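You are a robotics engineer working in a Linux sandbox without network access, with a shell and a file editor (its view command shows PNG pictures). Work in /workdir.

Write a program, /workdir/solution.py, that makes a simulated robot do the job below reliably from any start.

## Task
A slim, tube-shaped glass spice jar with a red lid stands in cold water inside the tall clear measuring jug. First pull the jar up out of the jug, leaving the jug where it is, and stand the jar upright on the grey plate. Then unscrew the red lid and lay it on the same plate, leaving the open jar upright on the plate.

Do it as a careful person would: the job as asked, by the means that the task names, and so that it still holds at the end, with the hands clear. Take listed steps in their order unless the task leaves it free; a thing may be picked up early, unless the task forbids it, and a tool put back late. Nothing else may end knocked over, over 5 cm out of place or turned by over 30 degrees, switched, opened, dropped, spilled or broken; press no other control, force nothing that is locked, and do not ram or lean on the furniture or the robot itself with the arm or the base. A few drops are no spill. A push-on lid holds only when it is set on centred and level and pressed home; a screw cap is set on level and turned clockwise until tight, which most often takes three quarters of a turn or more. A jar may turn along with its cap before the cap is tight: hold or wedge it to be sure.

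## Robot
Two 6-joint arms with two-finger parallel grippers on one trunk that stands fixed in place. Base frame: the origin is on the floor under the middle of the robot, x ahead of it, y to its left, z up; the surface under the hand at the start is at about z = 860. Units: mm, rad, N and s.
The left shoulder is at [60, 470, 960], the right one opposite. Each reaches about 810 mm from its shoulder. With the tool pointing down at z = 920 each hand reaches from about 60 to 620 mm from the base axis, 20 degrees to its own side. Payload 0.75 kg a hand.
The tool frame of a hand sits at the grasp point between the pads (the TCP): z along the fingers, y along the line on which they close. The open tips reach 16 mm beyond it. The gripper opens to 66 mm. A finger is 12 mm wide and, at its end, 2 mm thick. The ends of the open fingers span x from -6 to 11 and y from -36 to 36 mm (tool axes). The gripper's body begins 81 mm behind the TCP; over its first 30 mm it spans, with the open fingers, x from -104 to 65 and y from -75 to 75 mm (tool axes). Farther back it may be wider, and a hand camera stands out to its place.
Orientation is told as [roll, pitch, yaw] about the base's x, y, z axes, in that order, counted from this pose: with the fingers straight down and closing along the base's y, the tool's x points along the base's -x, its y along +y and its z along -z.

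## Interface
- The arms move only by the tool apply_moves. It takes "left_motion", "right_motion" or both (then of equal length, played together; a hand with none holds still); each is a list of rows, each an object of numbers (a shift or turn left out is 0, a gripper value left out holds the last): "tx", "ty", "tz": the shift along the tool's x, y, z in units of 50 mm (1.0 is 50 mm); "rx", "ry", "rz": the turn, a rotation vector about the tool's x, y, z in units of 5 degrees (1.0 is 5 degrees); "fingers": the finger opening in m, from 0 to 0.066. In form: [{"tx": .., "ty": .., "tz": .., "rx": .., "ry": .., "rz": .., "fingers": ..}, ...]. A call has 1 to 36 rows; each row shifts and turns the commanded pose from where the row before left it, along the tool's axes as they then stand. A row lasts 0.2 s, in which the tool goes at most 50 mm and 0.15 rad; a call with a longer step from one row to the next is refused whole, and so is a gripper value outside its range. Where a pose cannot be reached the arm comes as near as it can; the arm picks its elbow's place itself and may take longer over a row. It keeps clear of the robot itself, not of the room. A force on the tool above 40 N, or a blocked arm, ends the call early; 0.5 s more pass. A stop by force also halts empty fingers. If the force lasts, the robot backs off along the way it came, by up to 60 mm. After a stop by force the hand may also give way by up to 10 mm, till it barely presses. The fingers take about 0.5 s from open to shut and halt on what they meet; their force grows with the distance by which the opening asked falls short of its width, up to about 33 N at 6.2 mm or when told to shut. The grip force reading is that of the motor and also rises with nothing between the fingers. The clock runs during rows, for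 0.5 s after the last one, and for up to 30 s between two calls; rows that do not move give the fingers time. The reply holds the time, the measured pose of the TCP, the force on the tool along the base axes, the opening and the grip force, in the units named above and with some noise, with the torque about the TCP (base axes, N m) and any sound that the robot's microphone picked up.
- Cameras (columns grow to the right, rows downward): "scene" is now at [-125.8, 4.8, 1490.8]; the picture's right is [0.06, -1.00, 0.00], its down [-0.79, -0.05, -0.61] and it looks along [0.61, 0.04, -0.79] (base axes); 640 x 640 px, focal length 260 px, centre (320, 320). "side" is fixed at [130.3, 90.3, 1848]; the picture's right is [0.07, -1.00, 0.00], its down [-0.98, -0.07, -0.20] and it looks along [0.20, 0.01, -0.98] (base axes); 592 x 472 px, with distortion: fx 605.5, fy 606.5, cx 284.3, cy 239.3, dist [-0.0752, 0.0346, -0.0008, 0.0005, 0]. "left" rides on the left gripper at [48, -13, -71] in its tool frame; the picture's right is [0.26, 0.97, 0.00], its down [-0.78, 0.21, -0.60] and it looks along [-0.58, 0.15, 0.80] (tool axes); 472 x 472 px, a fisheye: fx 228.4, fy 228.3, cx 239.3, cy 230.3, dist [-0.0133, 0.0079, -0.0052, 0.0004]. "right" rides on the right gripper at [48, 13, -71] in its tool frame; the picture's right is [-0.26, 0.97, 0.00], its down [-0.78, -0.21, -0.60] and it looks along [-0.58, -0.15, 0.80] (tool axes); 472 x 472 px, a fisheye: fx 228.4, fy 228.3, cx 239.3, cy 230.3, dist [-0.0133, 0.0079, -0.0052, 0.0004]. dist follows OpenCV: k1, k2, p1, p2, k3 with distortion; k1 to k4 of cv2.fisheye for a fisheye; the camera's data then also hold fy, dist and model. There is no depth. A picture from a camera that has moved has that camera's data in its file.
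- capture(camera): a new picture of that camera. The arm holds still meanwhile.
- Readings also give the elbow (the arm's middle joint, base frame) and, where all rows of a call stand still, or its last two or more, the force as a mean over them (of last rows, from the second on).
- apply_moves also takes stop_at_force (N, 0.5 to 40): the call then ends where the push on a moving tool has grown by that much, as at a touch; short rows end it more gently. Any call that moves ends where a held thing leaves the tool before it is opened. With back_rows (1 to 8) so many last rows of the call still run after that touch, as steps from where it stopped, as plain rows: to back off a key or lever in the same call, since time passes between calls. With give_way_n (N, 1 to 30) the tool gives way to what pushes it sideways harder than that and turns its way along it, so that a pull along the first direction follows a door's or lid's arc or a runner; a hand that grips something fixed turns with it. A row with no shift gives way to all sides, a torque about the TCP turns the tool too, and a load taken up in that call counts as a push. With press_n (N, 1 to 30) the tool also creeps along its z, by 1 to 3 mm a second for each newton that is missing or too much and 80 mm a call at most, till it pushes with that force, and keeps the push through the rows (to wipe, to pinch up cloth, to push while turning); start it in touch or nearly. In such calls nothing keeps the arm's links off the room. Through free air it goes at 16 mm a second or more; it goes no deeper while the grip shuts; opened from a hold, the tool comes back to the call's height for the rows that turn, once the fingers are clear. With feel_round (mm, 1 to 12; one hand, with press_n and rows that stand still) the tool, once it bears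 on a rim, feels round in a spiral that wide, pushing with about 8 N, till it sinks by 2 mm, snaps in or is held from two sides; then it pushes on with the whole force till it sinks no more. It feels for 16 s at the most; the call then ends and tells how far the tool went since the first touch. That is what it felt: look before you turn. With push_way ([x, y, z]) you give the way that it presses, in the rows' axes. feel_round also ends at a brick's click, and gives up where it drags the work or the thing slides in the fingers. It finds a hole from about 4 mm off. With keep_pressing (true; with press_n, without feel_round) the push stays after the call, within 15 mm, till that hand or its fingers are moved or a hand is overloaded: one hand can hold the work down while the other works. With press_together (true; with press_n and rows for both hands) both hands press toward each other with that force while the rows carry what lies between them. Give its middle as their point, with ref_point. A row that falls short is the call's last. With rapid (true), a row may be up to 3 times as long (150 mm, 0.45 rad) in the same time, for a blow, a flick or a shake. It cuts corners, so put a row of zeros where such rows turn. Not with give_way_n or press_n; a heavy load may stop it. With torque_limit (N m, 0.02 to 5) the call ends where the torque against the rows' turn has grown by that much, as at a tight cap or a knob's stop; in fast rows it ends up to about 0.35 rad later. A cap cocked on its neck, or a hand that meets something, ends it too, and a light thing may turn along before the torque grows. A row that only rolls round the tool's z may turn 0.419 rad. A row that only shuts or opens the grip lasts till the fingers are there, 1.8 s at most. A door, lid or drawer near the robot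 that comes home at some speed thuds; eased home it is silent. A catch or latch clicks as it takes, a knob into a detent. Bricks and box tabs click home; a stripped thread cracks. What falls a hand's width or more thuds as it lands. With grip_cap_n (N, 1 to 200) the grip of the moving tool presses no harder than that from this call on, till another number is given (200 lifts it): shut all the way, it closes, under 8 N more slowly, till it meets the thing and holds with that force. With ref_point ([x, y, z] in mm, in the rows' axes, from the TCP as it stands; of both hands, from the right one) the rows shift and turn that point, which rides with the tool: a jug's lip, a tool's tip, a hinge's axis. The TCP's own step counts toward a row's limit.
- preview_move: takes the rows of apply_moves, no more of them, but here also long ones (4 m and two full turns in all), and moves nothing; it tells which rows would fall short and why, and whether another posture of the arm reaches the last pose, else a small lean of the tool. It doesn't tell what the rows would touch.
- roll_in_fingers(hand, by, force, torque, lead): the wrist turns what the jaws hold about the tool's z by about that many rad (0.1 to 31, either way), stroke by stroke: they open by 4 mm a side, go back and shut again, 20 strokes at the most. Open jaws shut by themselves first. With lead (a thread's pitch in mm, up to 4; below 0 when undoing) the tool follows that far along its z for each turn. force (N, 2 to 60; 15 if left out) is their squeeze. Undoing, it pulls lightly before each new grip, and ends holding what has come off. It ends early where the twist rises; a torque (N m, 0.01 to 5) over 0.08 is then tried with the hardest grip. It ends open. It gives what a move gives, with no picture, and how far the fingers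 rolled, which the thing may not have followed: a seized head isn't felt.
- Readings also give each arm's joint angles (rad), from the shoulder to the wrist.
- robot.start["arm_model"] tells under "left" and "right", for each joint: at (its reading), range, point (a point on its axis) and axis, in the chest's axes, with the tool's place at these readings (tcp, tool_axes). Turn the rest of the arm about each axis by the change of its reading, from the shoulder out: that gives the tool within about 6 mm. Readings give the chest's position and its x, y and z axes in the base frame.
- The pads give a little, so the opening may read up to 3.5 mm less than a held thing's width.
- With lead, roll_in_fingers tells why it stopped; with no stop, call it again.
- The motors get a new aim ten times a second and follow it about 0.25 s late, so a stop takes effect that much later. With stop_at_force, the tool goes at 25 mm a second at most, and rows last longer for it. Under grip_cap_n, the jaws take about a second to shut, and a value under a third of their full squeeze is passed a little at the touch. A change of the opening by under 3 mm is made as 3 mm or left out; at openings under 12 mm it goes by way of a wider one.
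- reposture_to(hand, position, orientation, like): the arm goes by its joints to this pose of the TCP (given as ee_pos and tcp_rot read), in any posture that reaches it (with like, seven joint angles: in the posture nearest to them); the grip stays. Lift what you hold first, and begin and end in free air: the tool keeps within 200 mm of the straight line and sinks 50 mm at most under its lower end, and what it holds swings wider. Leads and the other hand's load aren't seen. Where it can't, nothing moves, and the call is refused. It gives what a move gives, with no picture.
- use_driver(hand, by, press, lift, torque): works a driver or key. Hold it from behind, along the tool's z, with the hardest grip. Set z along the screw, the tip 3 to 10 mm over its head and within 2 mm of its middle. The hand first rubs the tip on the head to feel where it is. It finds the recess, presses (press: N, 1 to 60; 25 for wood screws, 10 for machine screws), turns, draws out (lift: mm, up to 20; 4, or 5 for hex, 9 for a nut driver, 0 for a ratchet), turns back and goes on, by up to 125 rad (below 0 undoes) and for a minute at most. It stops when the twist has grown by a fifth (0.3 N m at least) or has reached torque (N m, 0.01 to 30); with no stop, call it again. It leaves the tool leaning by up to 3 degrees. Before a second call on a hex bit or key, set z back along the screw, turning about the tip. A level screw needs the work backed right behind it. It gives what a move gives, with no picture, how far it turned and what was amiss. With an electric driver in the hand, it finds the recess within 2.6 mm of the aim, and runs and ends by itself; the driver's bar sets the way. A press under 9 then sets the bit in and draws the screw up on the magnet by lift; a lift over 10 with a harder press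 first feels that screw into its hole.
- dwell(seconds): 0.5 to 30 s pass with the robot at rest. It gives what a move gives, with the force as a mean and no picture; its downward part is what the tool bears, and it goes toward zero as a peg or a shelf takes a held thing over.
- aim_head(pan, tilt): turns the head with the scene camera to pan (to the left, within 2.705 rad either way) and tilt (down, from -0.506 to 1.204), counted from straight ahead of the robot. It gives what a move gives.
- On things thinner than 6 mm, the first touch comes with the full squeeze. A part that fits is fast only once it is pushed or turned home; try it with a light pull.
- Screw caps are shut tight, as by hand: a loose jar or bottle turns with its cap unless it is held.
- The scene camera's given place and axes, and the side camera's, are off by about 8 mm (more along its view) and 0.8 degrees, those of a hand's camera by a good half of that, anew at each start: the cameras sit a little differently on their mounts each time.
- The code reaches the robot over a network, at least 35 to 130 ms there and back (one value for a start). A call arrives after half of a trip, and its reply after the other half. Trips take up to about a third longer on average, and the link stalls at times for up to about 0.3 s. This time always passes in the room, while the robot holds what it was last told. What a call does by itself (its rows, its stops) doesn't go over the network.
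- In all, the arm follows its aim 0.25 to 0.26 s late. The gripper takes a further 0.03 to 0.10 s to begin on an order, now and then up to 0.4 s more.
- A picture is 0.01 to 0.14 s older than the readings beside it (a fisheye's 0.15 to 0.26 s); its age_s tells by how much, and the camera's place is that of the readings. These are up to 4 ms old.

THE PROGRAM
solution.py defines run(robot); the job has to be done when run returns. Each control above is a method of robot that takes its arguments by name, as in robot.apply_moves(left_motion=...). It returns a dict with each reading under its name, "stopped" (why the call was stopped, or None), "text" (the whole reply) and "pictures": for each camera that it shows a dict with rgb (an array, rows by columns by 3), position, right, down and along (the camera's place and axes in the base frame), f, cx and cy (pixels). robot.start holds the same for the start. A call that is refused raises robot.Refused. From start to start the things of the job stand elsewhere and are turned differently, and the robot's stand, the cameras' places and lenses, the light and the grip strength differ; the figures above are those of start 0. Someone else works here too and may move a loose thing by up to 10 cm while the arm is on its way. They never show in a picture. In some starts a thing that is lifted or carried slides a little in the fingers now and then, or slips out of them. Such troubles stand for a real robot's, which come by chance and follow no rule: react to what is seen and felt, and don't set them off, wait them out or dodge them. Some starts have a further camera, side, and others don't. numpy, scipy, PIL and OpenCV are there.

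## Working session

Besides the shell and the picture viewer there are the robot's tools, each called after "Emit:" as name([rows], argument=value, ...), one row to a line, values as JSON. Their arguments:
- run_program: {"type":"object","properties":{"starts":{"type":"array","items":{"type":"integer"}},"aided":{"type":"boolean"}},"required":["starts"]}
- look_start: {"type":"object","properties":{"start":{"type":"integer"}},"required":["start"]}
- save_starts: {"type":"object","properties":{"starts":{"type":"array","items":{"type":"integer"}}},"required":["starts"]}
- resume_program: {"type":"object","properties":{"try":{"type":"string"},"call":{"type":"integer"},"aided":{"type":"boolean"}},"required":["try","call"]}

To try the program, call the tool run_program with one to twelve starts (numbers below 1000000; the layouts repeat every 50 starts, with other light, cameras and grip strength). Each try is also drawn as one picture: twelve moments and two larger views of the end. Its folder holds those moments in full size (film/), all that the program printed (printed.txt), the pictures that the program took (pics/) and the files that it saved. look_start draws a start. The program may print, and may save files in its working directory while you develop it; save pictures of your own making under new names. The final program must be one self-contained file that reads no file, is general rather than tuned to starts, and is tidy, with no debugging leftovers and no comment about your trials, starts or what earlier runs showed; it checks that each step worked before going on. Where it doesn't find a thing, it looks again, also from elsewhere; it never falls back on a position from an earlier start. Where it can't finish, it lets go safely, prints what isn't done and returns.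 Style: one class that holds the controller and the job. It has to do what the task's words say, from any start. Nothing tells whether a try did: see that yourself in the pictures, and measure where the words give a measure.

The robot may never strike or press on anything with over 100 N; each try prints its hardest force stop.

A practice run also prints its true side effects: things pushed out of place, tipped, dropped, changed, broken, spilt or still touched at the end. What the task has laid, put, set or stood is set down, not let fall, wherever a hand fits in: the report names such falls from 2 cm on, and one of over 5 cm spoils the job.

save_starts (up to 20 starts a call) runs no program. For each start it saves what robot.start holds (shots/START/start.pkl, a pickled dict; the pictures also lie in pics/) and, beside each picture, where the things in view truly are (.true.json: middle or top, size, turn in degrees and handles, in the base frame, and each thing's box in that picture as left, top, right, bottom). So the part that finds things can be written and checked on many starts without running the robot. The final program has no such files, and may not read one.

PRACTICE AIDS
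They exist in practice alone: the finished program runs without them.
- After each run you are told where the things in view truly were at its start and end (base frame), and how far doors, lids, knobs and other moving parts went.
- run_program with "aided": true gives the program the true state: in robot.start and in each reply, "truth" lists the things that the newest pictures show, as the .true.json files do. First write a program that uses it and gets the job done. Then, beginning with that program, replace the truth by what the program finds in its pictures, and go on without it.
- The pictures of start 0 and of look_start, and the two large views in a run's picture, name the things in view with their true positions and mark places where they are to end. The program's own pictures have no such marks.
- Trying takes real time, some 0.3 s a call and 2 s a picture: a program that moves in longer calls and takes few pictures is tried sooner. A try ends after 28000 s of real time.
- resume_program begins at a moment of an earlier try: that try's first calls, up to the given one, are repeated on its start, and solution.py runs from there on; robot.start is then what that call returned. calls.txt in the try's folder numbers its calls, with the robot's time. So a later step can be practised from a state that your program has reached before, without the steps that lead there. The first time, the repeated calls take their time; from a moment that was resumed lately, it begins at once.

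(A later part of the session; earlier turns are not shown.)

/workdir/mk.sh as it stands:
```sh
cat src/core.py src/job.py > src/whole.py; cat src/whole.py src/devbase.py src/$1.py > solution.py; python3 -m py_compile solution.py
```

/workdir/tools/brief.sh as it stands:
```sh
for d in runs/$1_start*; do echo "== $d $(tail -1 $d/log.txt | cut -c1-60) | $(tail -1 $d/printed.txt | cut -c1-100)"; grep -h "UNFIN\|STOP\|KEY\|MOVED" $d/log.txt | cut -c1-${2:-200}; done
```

```bash
cd /workdir && for d in runs/029*; do echo == $d; grep "angle" $d/log.txt; sed -n '/MADE/,$p' $d/log.txt | grep "MADE\|UNFIN\|STOP\|KEY\|MOVED\|water\|grip\|let go" | sed 's/ F \[.*\] op/ op/; s/| jar.*y-*[0-9]*//' | cut -c1-170; done
```

```text
== runs/029_start10
angle 159.22136927672614 25
MADE lid [431 211 958] t0 y-92  [453.0, 194.0, 932.0] -2.0
     water [  9.  -16.5 -57. ]
   grip left 68.1 [431.2 210.2 969.5] z [ -3.   11.5 -56. ] op 37.8 32.7 lid [431 212 958] t0 y-92 
   grip right 99.6 [ 207.5   58.9 1005.4] z [ 14.2  53.2 -16. ] op 40.2 32.8 lid [ 203   62 1046] t2 y54 
   let go left 101.2 [ 201.8   58.4 1058.6] z [ -3.3 -12.9 -55.7] op 65.8 0.0 lid [ 203   62 1046] t2 y54 
   let go right 131.8 [ 421.6 -156.   920.7] z [ 41.6  35.9 -16.1] op 66.0 0.0 lid [ 416 -152  961] t0 y19 
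== runs/029_start17
angle 170.5668118523733 lean
MADE lid [479 278 958] t0 y-91  [505.0, 255.0, 932.0] 2.0
     water [ 10.5 -21.  -57. ]
   grip left 73.7 [479.6 276.9 972.3] z [ -5.9  19.7 -53.5] op 37.6 32.1 lid [479 278 958] t0 y-91 
   grip right 107.2 [ 196.9   59.1 1011.5] z [ 14.   53.3 -15.8] op 40.2 32.9 lid [ 198   61 1051] t1 y52 
   let go left 108.4 [ 197.8   60.1 1062.1] z [ -5.1 -18.5 -54. ] op 65.6 0.0 lid [ 197   61 1051] t1 y52 
   let go right 139.1 [456.4 -12.7 922.1] z [ 35.8  41.9 -15.7] op 66.0 0.1 lid [456  -9 961] t0 y26 
== runs/029_start22
angle -98.56293760906877 lean
MADE lid [389 131 958] t0 y-88  [423.0, 148.0, 932.0] 1.0
     water [ 19.5  16.5 -57. ]
   grip left 72.8 [388.8 130.1 966.8] z [-16.2 -10.2 -54. ] op 37.8 32.9 lid [389 131 959] t0 y-88 
   grip right 102.7 [ 188.    67.5 1009.8] z [ 12.6  53.5 -16.3] op 39.9 33.5 lid [ 198   60 1050] t1 y-51 
   let go left 104.3 [ 198.8   57.8 1058.7] z [ -6.  -18.6 -53.9] op 65.5 0.1 lid [ 198   61 1050] t1 y-51 
   let go right 131.5 [404.5 -31.4 919.3] z [ 33.9  43.  -16.9] op 65.8 0.1 lid [414 -44 961] t0 y-76 
== runs/029_start3
angle 175.06020706572397 12
MADE lid [438  71 958] t0 y-98  [453.0, 65.0, 932.0] -2.0
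     water [  3.   -7.5 -57. ]
   grip left 97.6 [436.5  58.6 969.7] z [  5.1  -5.5 -56.8] op 38.4 33.6 lid [440  71 959] t1 y-97 
   grip right 128.2 [ 202.    67.4 1018.9] z [ 13.8  54.3 -12.2] op 40.8 33.5 lid [ 206   66 1051] t2 y-119 
   let go left 129.4 [ 197.2   53.4 1062.6] z [  2.5  -5.  -57. ] op 66.0 0.1 lid [ 205   67 1051] t3 y-119 
   let go right 157.3 [ 446.2 -192.4  926.6] z [ 44.6  32.3 -15.8] op 66.0 0.1 lid [ 449 -191  961] t0 y-157 
== runs/029_start39
angle 61.73743415862837 lean
MADE lid [470  48 959] t17 y-86  [452.0, 48.0, 932.0] 3.0
     water [-31.5   0.  -57. ]
   grip left 88.6 [470.8  48.4 970.7] z [ 22.3  -0.2 -52.8] op 38.5 33.0 lid [471  48 959] t17 y-88 
   grip right 117.2 [203.7  54.6 999.4] z [ 13.4  51.9 -20.3] op 41.1 33.0 lid [ 201   61 1051] t4 y166 
   let go left 118.4 [ 202.    65.  1062.3] z [ -9.5 -38.2 -41.7] op 66.0 0.0 lid [ 201   61 1050] t4 y166 
   let go right 153.1 [ 400.  -335.5  906.5] z [ 50.7  20.3 -17.4] op 65.8 0.0 lid [ 394 -339  962] t1 y112 
```

```bash
cd /workdir && sh mk.sh full
```

```text
(no output)
```

Emit:
run_program(starts=[1204,2412,3619,4827,5036,6306,7513,8720,9929,10133,11024,12237], aided=true)

```text
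start 1204: the program ran to its end; ended at 293 s after 178 calls; force stops 0; side effects: none; picture: runs/030_start1204/film.png
truly, at the start (base frame, mm): saffron jar middle [440.0, 104.0, 914.0], turned -90.0 degrees; side plate middle [408.0, -278.0, 870.0], turned -178.0 degrees; lid middle [440.0, 104.0, 958.0], turned -90.0 degrees; measuring jug middle [455.0, 104.0, 932.0], turned 0.0 degrees; utensil drawer middle [513.0, 110.0, 742.0], slid to 0.0 (shut 0.0, open 340.0); dish of chopped pistachios middle [650.0, 250.0, 875.0], turned -90.0 degrees; pestle middle [630.0, 404.0, 879.0], turned -82.0 degrees
truly, at the end (base frame, mm): saffron jar middle [430.0, -271.0, 916.0], turned 159.0 degrees; side plate middle [408.0, -278.0, 870.0], turned -178.0 degrees; lid middle [380.0, -294.0, 875.0], turned -7.0 degrees; measuring jug middle [455.0, 104.0, 932.0], turned 0.0 degrees; pestle middle [630.0, 404.0, 879.0], turned -82.0 degrees
truly, parts that move: utensil drawer slides from 0 (shut) to 340 (open) mm: 0 at the start, 0 to 0 on the way, 0 at the end; linen drawer slides from 0 (shut) to 340 (open) mm: 0 at the start, 0 to 0 on the way, 0 at the end
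Done: the open jar and its lid are on the plate.

start 2412: the program ran to its end; ended at 281 s after 174 calls; force stops 0; side effects: none; picture: runs/030_start2412/film.png
truly, at the start (base frame, mm): saffron jar middle [432.0, 100.0, 914.0], turned -90.0 degrees; side plate middle [476.0, -135.0, 870.0], turned 145.0 degrees; lid middle [432.0, 100.0, 958.0], turned -90.0 degrees; measuring jug middle [447.0, 100.0, 932.0], turned 0.0 degrees; pestle middle [622.0, 400.0, 879.0], turned -82.0 degrees; utensil drawer middle [563.0, 60.0, 742.0], slid to 0.0 (shut 0.0, open 340.0); dish of chopped pistachios middle [700.0, 200.0, 875.0], turned -90.0 degrees
truly, at the end (base frame, mm): saffron jar middle [495.0, -119.0, 916.0], turned 176.0 degrees; side plate middle [476.0, -135.0, 870.0], turned 145.0 degrees; lid middle [451.0, -156.0, 875.0], turned 6.0 degrees; measuring jug middle [447.0, 100.0, 932.0], turned 0.0 degrees; pestle middle [622.0, 400.0, 879.0], turned -82.0 degrees
truly, parts that move: utensil drawer slides from 0 (shut) to 340 (open) mm: 0 at the start, 0 to 0 on the way, 0 at the end
Done: the open jar and its lid are on the plate.

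start 3619: the program ran to its end; ended at 272 s after 170 calls; force stops 0; side effects: none; picture: runs/030_start3619/film.png
truly, at the start (base frame, mm): saffron jar middle [408.0, 150.0, 914.0], turned -90.0 degrees; side plate middle [380.0, -232.0, 870.0], turned -89.0 degrees; lid middle [408.0, 150.0, 958.0], turned -90.0 degrees; measuring jug middle [423.0, 150.0, 932.0], turned 0.0 degrees; dish of chopped pistachios middle [650.0, 250.0, 875.0], turned -90.0 degrees; pestle middle [598.0, 450.0, 879.0], turned -82.0 degrees; utensil drawer middle [513.0, 110.0, 742.0], slid to 0.0 (shut 0.0, open 340.0); pinch bowl middle [713.0, 39.0, 881.0], turned -90.0 degrees
truly, at the end (base frame, mm): saffron jar middle [393.0, -208.0, 916.0], turned 177.0 degrees; side plate middle [377.0, -229.0, 870.0], turned -90.0 degrees; lid middle [350.0, -247.0, 875.0], turned 4.0 degrees; measuring jug middle [423.0, 150.0, 932.0], turned 0.0 degrees; pestle middle [598.0, 450.0, 879.0], turned -82.0 degrees
truly, parts that move: utensil drawer slides from 0 (shut) to 340 (open) mm: 0 at the start, 0 to 0 on the way, 0 at the end; linen drawer slides from 0 (shut) to 340 (open) mm: 0 at the start, 0 to 0 on the way, 0 at the end
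Done: the open jar and its lid are on the plate.

start 4827: the program ran to its end; ended at 287 s after 176 calls; force stops 0; side effects: none; picture: runs/030_start4827/film.png
truly, at the start (base frame, mm): saffron jar middle [440.0, 84.0, 914.0], turned -90.0 degrees; side plate middle [421.0, -270.0, 870.0], turned 74.0 degrees; lid middle [440.0, 84.0, 958.0], turned -90.0 degrees; measuring jug middle [455.0, 84.0, 932.0], turned 0.0 degrees; utensil drawer middle [513.0, 110.0, 742.0], slid to 0.0 (shut 0.0, open 340.0)
truly, at the end (base frame, mm): saffron jar middle [444.0, -258.0, 916.0], turned 163.0 degrees; side plate middle [421.0, -270.0, 870.0], turned 74.0 degrees; lid middle [393.0, -286.0, 875.0], turned -5.0 degrees; measuring jug middle [455.0, 84.0, 932.0], turned 0.0 degrees; pestle middle [630.0, 384.0, 879.0], turned -82.0 degrees
truly, parts that move: utensil drawer slides from 0 (shut) to 340 (open) mm: 0 at the start, 0 to 0 on the way, 0 at the end; linen drawer slides from 0 (shut) to 340 (open) mm: 0 at the start, 0 to 0 on the way, 0 at the end
Done: the open jar and its lid are on the plate.

start 5036: the program ran to its end; ended at 282 s after 176 calls; force stops 0; side effects: none; picture: runs/030_start5036/film.png
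truly, at the start (base frame, mm): saffron jar middle [440.0, 78.0, 914.0], turned -90.0 degrees; side plate middle [438.0, -150.0, 870.0], turned 110.0 degrees; lid middle [440.0, 78.0, 958.0], turned -90.0 degrees; measuring jug middle [455.0, 78.0, 932.0], turned 0.0 degrees; dish of chopped pistachios middle [650.0, 200.0, 875.0], turned -90.0 degrees; utensil drawer middle [513.0, 60.0, 742.0], slid to 0.0 (shut 0.0, open 340.0); pestle middle [630.0, 378.0, 879.0], turned -82.0 degrees
truly, at the end (base frame, mm): saffron jar middle [450.0, -142.0, 916.0], turned 173.0 degrees; side plate middle [438.0, -150.0, 870.0], turned 110.0 degrees; lid middle [413.0, -172.0, 875.0], turned 12.0 degrees; measuring jug middle [455.0, 78.0, 932.0], turned 0.0 degrees; pestle middle [630.0, 378.0, 879.0], turned -82.0 degrees
truly, parts that move: utensil drawer slides from 0 (shut) to 340 (open) mm: 0 at the start, 0 to 0 on the way, 0 at the end
Done: the open jar and its lid are on the plate.

start 6306: the program ran to its end; ended at 282 s after 172 calls; force stops 0; side effects: none; picture: runs/030_start6306/film.png
truly, at the start (base frame, mm): saffron jar middle [490.0, 117.0, 914.0], turned -90.0 degrees; side plate middle [449.0, -134.0, 870.0], turned 14.0 degrees; lid middle [490.0, 117.0, 958.0], turned -90.0 degrees; measuring jug middle [505.0, 117.0, 932.0], turned 0.0 degrees
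truly, at the end (base frame, mm): saffron jar middle [473.0, -111.0, 916.0], turned 178.0 degrees; side plate middle [449.0, -134.0, 870.0], turned 14.0 degrees; lid middle [429.0, -155.0, 875.0], turned 17.0 degrees; measuring jug middle [505.0, 117.0, 932.0], turned 0.0 degrees
truly, parts that move: utensil drawer slides from 0 (shut) to 340 (open) mm: 0 at the start, 0 to 0 on the way, 0 at the end
Done: the open jar and its lid are on the plate.

start 7513: the program ran to its end; ended at 278 s after 169 calls; force stops 0; side effects: none; picture: runs/030_start7513/film.png
truly, at the start (base frame, mm): saffron jar middle [461.0, 150.0, 914.0], turned -90.0 degrees; side plate middle [457.0, -247.0, 870.0], turned 143.0 degrees; lid middle [461.0, 150.0, 958.0], turned -90.0 degrees; measuring jug middle [476.0, 150.0, 932.0], turned 0.0 degrees
truly, at the end (base frame, mm): saffron jar middle [482.0, -234.0, 916.0], turned 157.0 degrees; side plate middle [457.0, -247.0, 870.0], turned 143.0 degrees; lid middle [429.0, -260.0, 875.0], turned -10.0 degrees; measuring jug middle [476.0, 150.0, 932.0], turned 0.0 degrees
truly, parts that move: utensil drawer slides from 0 (shut) to 340 (open) mm: 0 at the start, 0 to 0 on the way, 0 at the end; linen drawer slides from 0 (shut) to 340 (open) mm: 0 at the start, 0 to 0 on the way, 0 at the end
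Done: the open jar and its lid are on the plate.

start 8720: the program ran to its end; ended at 318 s after 200 calls; force stops 0; side effects: none; picture: runs/030_start8720/film.png
truly, at the start (base frame, mm): saffron jar middle [395.0, 200.0, 914.0], turned -90.0 degrees; side plate middle [405.0, -124.0, 870.0], turned 56.0 degrees; lid middle [395.0, 200.0, 958.0], turned -90.0 degrees; measuring jug middle [410.0, 200.0, 932.0], turned 0.0 degrees; dish of chopped pistachios middle [650.0, 300.0, 875.0], turned -90.0 degrees; pestle middle [585.0, 500.0, 879.0], turned -82.0 degrees; utensil drawer middle [513.0, 160.0, 742.0], slid to 0.0 (shut 0.0, open 340.0)
truly, at the end (base frame, mm): saffron jar middle [422.0, -106.0, 916.0], turned -180.0 degrees; side plate middle [404.0, -124.0, 870.0], turned 57.0 degrees; measuring jug middle [410.0, 200.0, 932.0], turned 0.0 degrees; lid middle [382.0, -147.0, 875.0], turned 20.0 degrees; pestle middle [585.0, 500.0, 879.0], turned -82.0 degrees
truly, parts that move: utensil drawer slides from 0 (shut) to 340 (open) mm: 0 at the start, 0 to 0 on the way, 0 at the end; linen drawer slides from 0 (shut) to 340 (open) mm: 0 at the start, 0 to 0 on the way, 0 at the end
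Trouble in stand_jar: stopped in row 8 (left hand): the held thing left the tool; the commanded pose is now the measured one
Done: the open jar and its lid are on the plate.

start 9929: the program ran to its end; ended at 323 s after 198 calls; force stops 0; side effects: none; picture: runs/030_start9929/film.png
truly, at the start (base frame, mm): saffron jar middle [440.0, 148.0, 914.0], turned -90.0 degrees; side plate middle [456.0, -95.0, 870.0], turned -91.0 degrees; lid middle [440.0, 148.0, 958.0], turned -90.0 degrees; measuring jug middle [455.0, 148.0, 932.0], turned 0.0 degrees; dish of chopped pistachios middle [650.0, 200.0, 875.0], turned -90.0 degrees; utensil drawer middle [513.0, 60.0, 742.0], slid to 0.0 (shut 0.0, open 340.0)
truly, at the end (base frame, mm): saffron jar middle [483.0, -66.0, 916.0], turned -178.0 degrees; side plate middle [456.0, -95.0, 870.0], turned -91.0 degrees; measuring jug middle [455.0, 148.0, 932.0], turned 0.0 degrees; lid middle [437.0, -115.0, 875.0], turned 20.0 degrees; pestle middle [630.0, 448.0, 879.0], turned -82.0 degrees
truly, parts that move: utensil drawer slides from 0 (shut) to 340 (open) mm: 0 at the start, 0 to 0 on the way, 0 at the end
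Trouble in unscrew: stopped in row 8 (right hand): the held thing left the tool; the commanded pose is now the measured one
Done: the open jar and its lid are on the plate.

start 10133: the program ran to its end; ended at 345 s after 216 calls; force stops 0; side effects: none; picture: runs/030_start10133/film.png
truly, at the start (base frame, mm): saffron jar middle [440.0, 153.0, 914.0], turned -90.0 degrees; side plate middle [399.0, -61.0, 870.0], turned 133.0 degrees; lid middle [440.0, 153.0, 958.0], turned -90.0 degrees; measuring jug middle [455.0, 153.0, 932.0], turned 0.0 degrees; utensil drawer middle [513.0, 160.0, 742.0], slid to 0.0 (shut 0.0, open 340.0)
truly, at the end (base frame, mm): saffron jar middle [411.0, -41.0, 916.0], turned -171.0 degrees; side plate middle [397.0, -63.0, 870.0], turned 133.0 degrees; measuring jug middle [455.0, 153.0, 932.0], turned 0.0 degrees; lid middle [378.0, -87.0, 875.0], turned 27.0 degrees; pestle middle [630.0, 453.0, 879.0], turned -82.0 degrees
truly, parts that move: utensil drawer slides from 0 (shut) to 340 (open) mm: 0 at the start, 0 to 0 on the way, 0 at the end
Trouble in stand_jar: stopped in row 11 (left hand): the held thing left the tool; the commanded pose is now the measured one
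Trouble in unscrew: stopped in row 9 (right hand): the held thing left the tool; the commanded pose is now the measured one
Done: the open jar and its lid are on the plate.

start 11024: the program ran to its end; ended at 264 s after 169 calls; force stops 0; side effects: none; picture: runs/030_start11024/film.png
truly, at the start (base frame, mm): saffron jar middle [440.0, 113.0, 914.0], turned -90.0 degrees; side plate middle [402.0, -158.0, 870.0], turned 165.0 degrees; lid middle [440.0, 113.0, 958.0], turned -90.0 degrees; measuring jug middle [455.0, 113.0, 932.0], turned 0.0 degrees; utensil drawer middle [513.0, 110.0, 742.0], slid to 0.0 (shut 0.0, open 340.0); dish of chopped pistachios middle [650.0, 250.0, 875.0], turned -90.0 degrees; pestle middle [630.0, 413.0, 879.0], turned -82.0 degrees
truly, at the end (base frame, mm): saffron jar middle [417.0, -136.0, 916.0], turned -175.0 degrees; side plate middle [402.0, -158.0, 870.0], turned 165.0 degrees; lid middle [379.0, -178.0, 875.0], turned 23.0 degrees; measuring jug middle [455.0, 113.0, 932.0], turned 0.0 degrees; pestle middle [630.0, 413.0, 879.0], turned -82.0 degrees
truly, parts that move: utensil drawer slides from 0 (shut) to 340 (open) mm: 0 at the start, 0 to 0 on the way, 0 at the end; linen drawer slides from 0 (shut) to 340 (open) mm: 0 at the start, 0 to 0 on the way, 0 at the end
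Done: the open jar and its lid are on the plate.

start 12237: the program ran to its end; ended at 353 s after 229 calls; force stops 0; side effects: saffron jar tipped; picture: runs/030_start12237/film.png
truly, at the start (base frame, mm): saffron jar middle [352.0, 150.0, 914.0], turned -90.0 degrees; side plate middle [408.0, -146.0, 870.0], turned 3.0 degrees; lid middle [352.0, 150.0, 958.0], turned -90.0 degrees; measuring jug middle [367.0, 150.0, 932.0], turned 0.0 degrees; dish of chopped pistachios middle [600.0, 250.0, 875.0], turned -90.0 degrees; pestle middle [542.0, 450.0, 879.0], turned -82.0 degrees; utensil drawer middle [463.0, 110.0, 742.0], slid to 0.0 (shut 0.0, open 340.0); ramekin of semolina middle [720.0, 260.0, 883.0], turned -90.0 degrees; pinch bowl middle [663.0, 39.0, 881.0], turned -90.0 degrees; mortar middle [740.0, 450.0, 905.0], turned -90.0 degrees
truly, at the end (base frame, mm): saffron jar middle [452.0, -189.0, 893.0], turned 44.0 degrees; side plate middle [408.0, -146.0, 870.0], turned 3.0 degrees; measuring jug middle [366.0, 155.0, 932.0], turned -1.0 degrees; lid middle [483.0, -221.0, 898.0], turned 44.0 degrees; pestle middle [542.0, 450.0, 879.0], turned -82.0 degrees; dish of chopped pistachios middle [600.0, 250.0, 875.0], turned -90.0 degrees; spatula middle [630.0, -435.0, 864.0], turned -8.0 degrees
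truly, parts that move: utensil drawer slides from 0 (shut) to 340 (open) mm: 0 at the start, 0 to 0 on the way, 0 at the end; linen drawer slides from 0 (shut) to 340 (open) mm: 0 at the start, 0 to 0 on the way, 0 at the end
Trouble in stand_jar: stopped in row 7 (left hand): the held thing left the tool; the commanded pose is now the measured one
Trouble in stand_jar: stopped in row 13 (left hand): the held thing left the tool; the commanded pose is now the measured one
Trouble in unscrew: stopped in row 10 (right hand): the held thing left the tool; the commanded pose is now the measured one
Trouble in unscrew: the lid is not found
Trouble in unscrew: the lid is not found
Trouble in unscrew: the lid is not found
Not done: unscrew the lid; lay the lid on the plate; leave the open jar upright on the plate.
```

```bash
cd /workdir && sh tools/brief.sh 030 190
```

```text
== runs/030_start10133 == MARK end call 216 t 344.8 | Done: the open jar and its lid are on the plate.
   STOP 24 stopped in row 11 (left hand): the held thing left the tool; the commanded pose is now the measured one
UNFINISHED stand_jar Unfinished('stopped in row 11 (left hand): the held thing left the tool; the commanded pose is now the measured one') play < play < settle < settle < lift < pull_out < s
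   MOVED side plate [399.0, -61.0, 870.0] [396.0, -63.0, 870.0] 133.0
   STOP 106 stopped in row 9 (right hand): the held thing left the tool; the commanded pose is now the measured one
UNFINISHED unscrew Unfinished('stopped in row 9 (right hand): the held thing left the tool; the commanded pose is now the measured one') play < play < settle < settle < lift < pick_up < hold
== runs/030_start11024 == MARK end call 169 t 263.5 | Done: the open jar and its lid are on the plate.
== runs/030_start1204 == MARK end call 178 t 293.2 | Done: the open jar and its lid are on the plate.
== runs/030_start12237 == MARK end call 229 t 353.2 | Not done: unscrew the lid; lay the lid on the plate; leave the open jar upright on the plate.
   STOP 25 stopped in row 7 (left hand): the held thing left the tool; the commanded pose is now the measured one
UNFINISHED stand_jar Unfinished('stopped in row 7 (left hand): the held thing left the tool; the commanded pose is now the measured one') play < play < settle < settle < lift < pull_out < st
   STOP 50 stopped in row 13 (left hand): the held thing left the tool; the commanded pose is now the measured one
   KEY heard thud
UNFINISHED stand_jar Unfinished('stopped in row 13 (left hand): the held thing left the tool; the commanded pose is now the measured one') play < play < settle < settle < lift < pull_out < s
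   MOVED measuring jug [368.0, 150.0, 933.0] [367.0, 155.0, 935.0] 0.0
   MOVED measuring jug [367.0, 155.0, 935.0] [366.0, 154.0, 932.0] -1.0
   STOP 128 stopped in row 10 (right hand): the held thing left the tool; the commanded pose is now the measured one
UNFINISHED unscrew Unfinished('stopped in row 10 (right hand): the held thing left the tool; the commanded pose is now the measured one') play < play < settle < settle < lift < pick_up < hol
UNFINISHED unscrew Unfinished('the lid is not found') find_lid < hold_jar < unscrew < f
UNFINISHED unscrew Unfinished('the lid is not found') find_lid < hold_jar < unscrew < f
UNFINISHED unscrew Unfinished('the lid is not found') find_lid < hold_jar < unscrew < f
== runs/030_start2412 == MARK end call 174 t 280.8 | Done: the open jar and its lid are on the plate.
== runs/030_start3619 == MARK end call 170 t 271.9 | Done: the open jar and its lid are on the plate.
   MOVED side plate [380.0, -232.0, 870.0] [377.0, -229.0, 870.0] -90.0
== runs/030_start4827 == MARK end call 176 t 287.1 | Done: the open jar and its lid are on the plate.
== runs/030_start5036 == MARK end call 176 t 281.7 | Done: the open jar and its lid are on the plate.
== runs/030_start6306 == MARK end call 172 t 282.0 | Done: the open jar and its lid are on the plate.
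== runs/030_start7513 == MARK end call 169 t 277.7 | Done: the open jar and its lid are on the plate.
== runs/030_start8720 == MARK end call 200 t 317.5 | Done: the open jar and its lid are on the plate.
   STOP 24 stopped in row 8 (left hand): the held thing left the tool; the commanded pose is now the measured one
UNFINISHED stand_jar Unfinished('stopped in row 8 (left hand): the held thing left the tool; the commanded pose is now the measured one') play < play < settle < settle < lift < pull_out < st
== runs/030_start9929 == MARK end call 198 t 322.8 | Done: the open jar and its lid are on the plate.
   STOP 84 stopped in row 8 (right hand): the held thing left the tool; the commanded pose is now the measured one
UNFINISHED unscrew Unfinished('stopped in row 8 (right hand): the held thing left the tool; the commanded pose is now the measured one') play < play < settle < settle < lift < pick_up < hold
```

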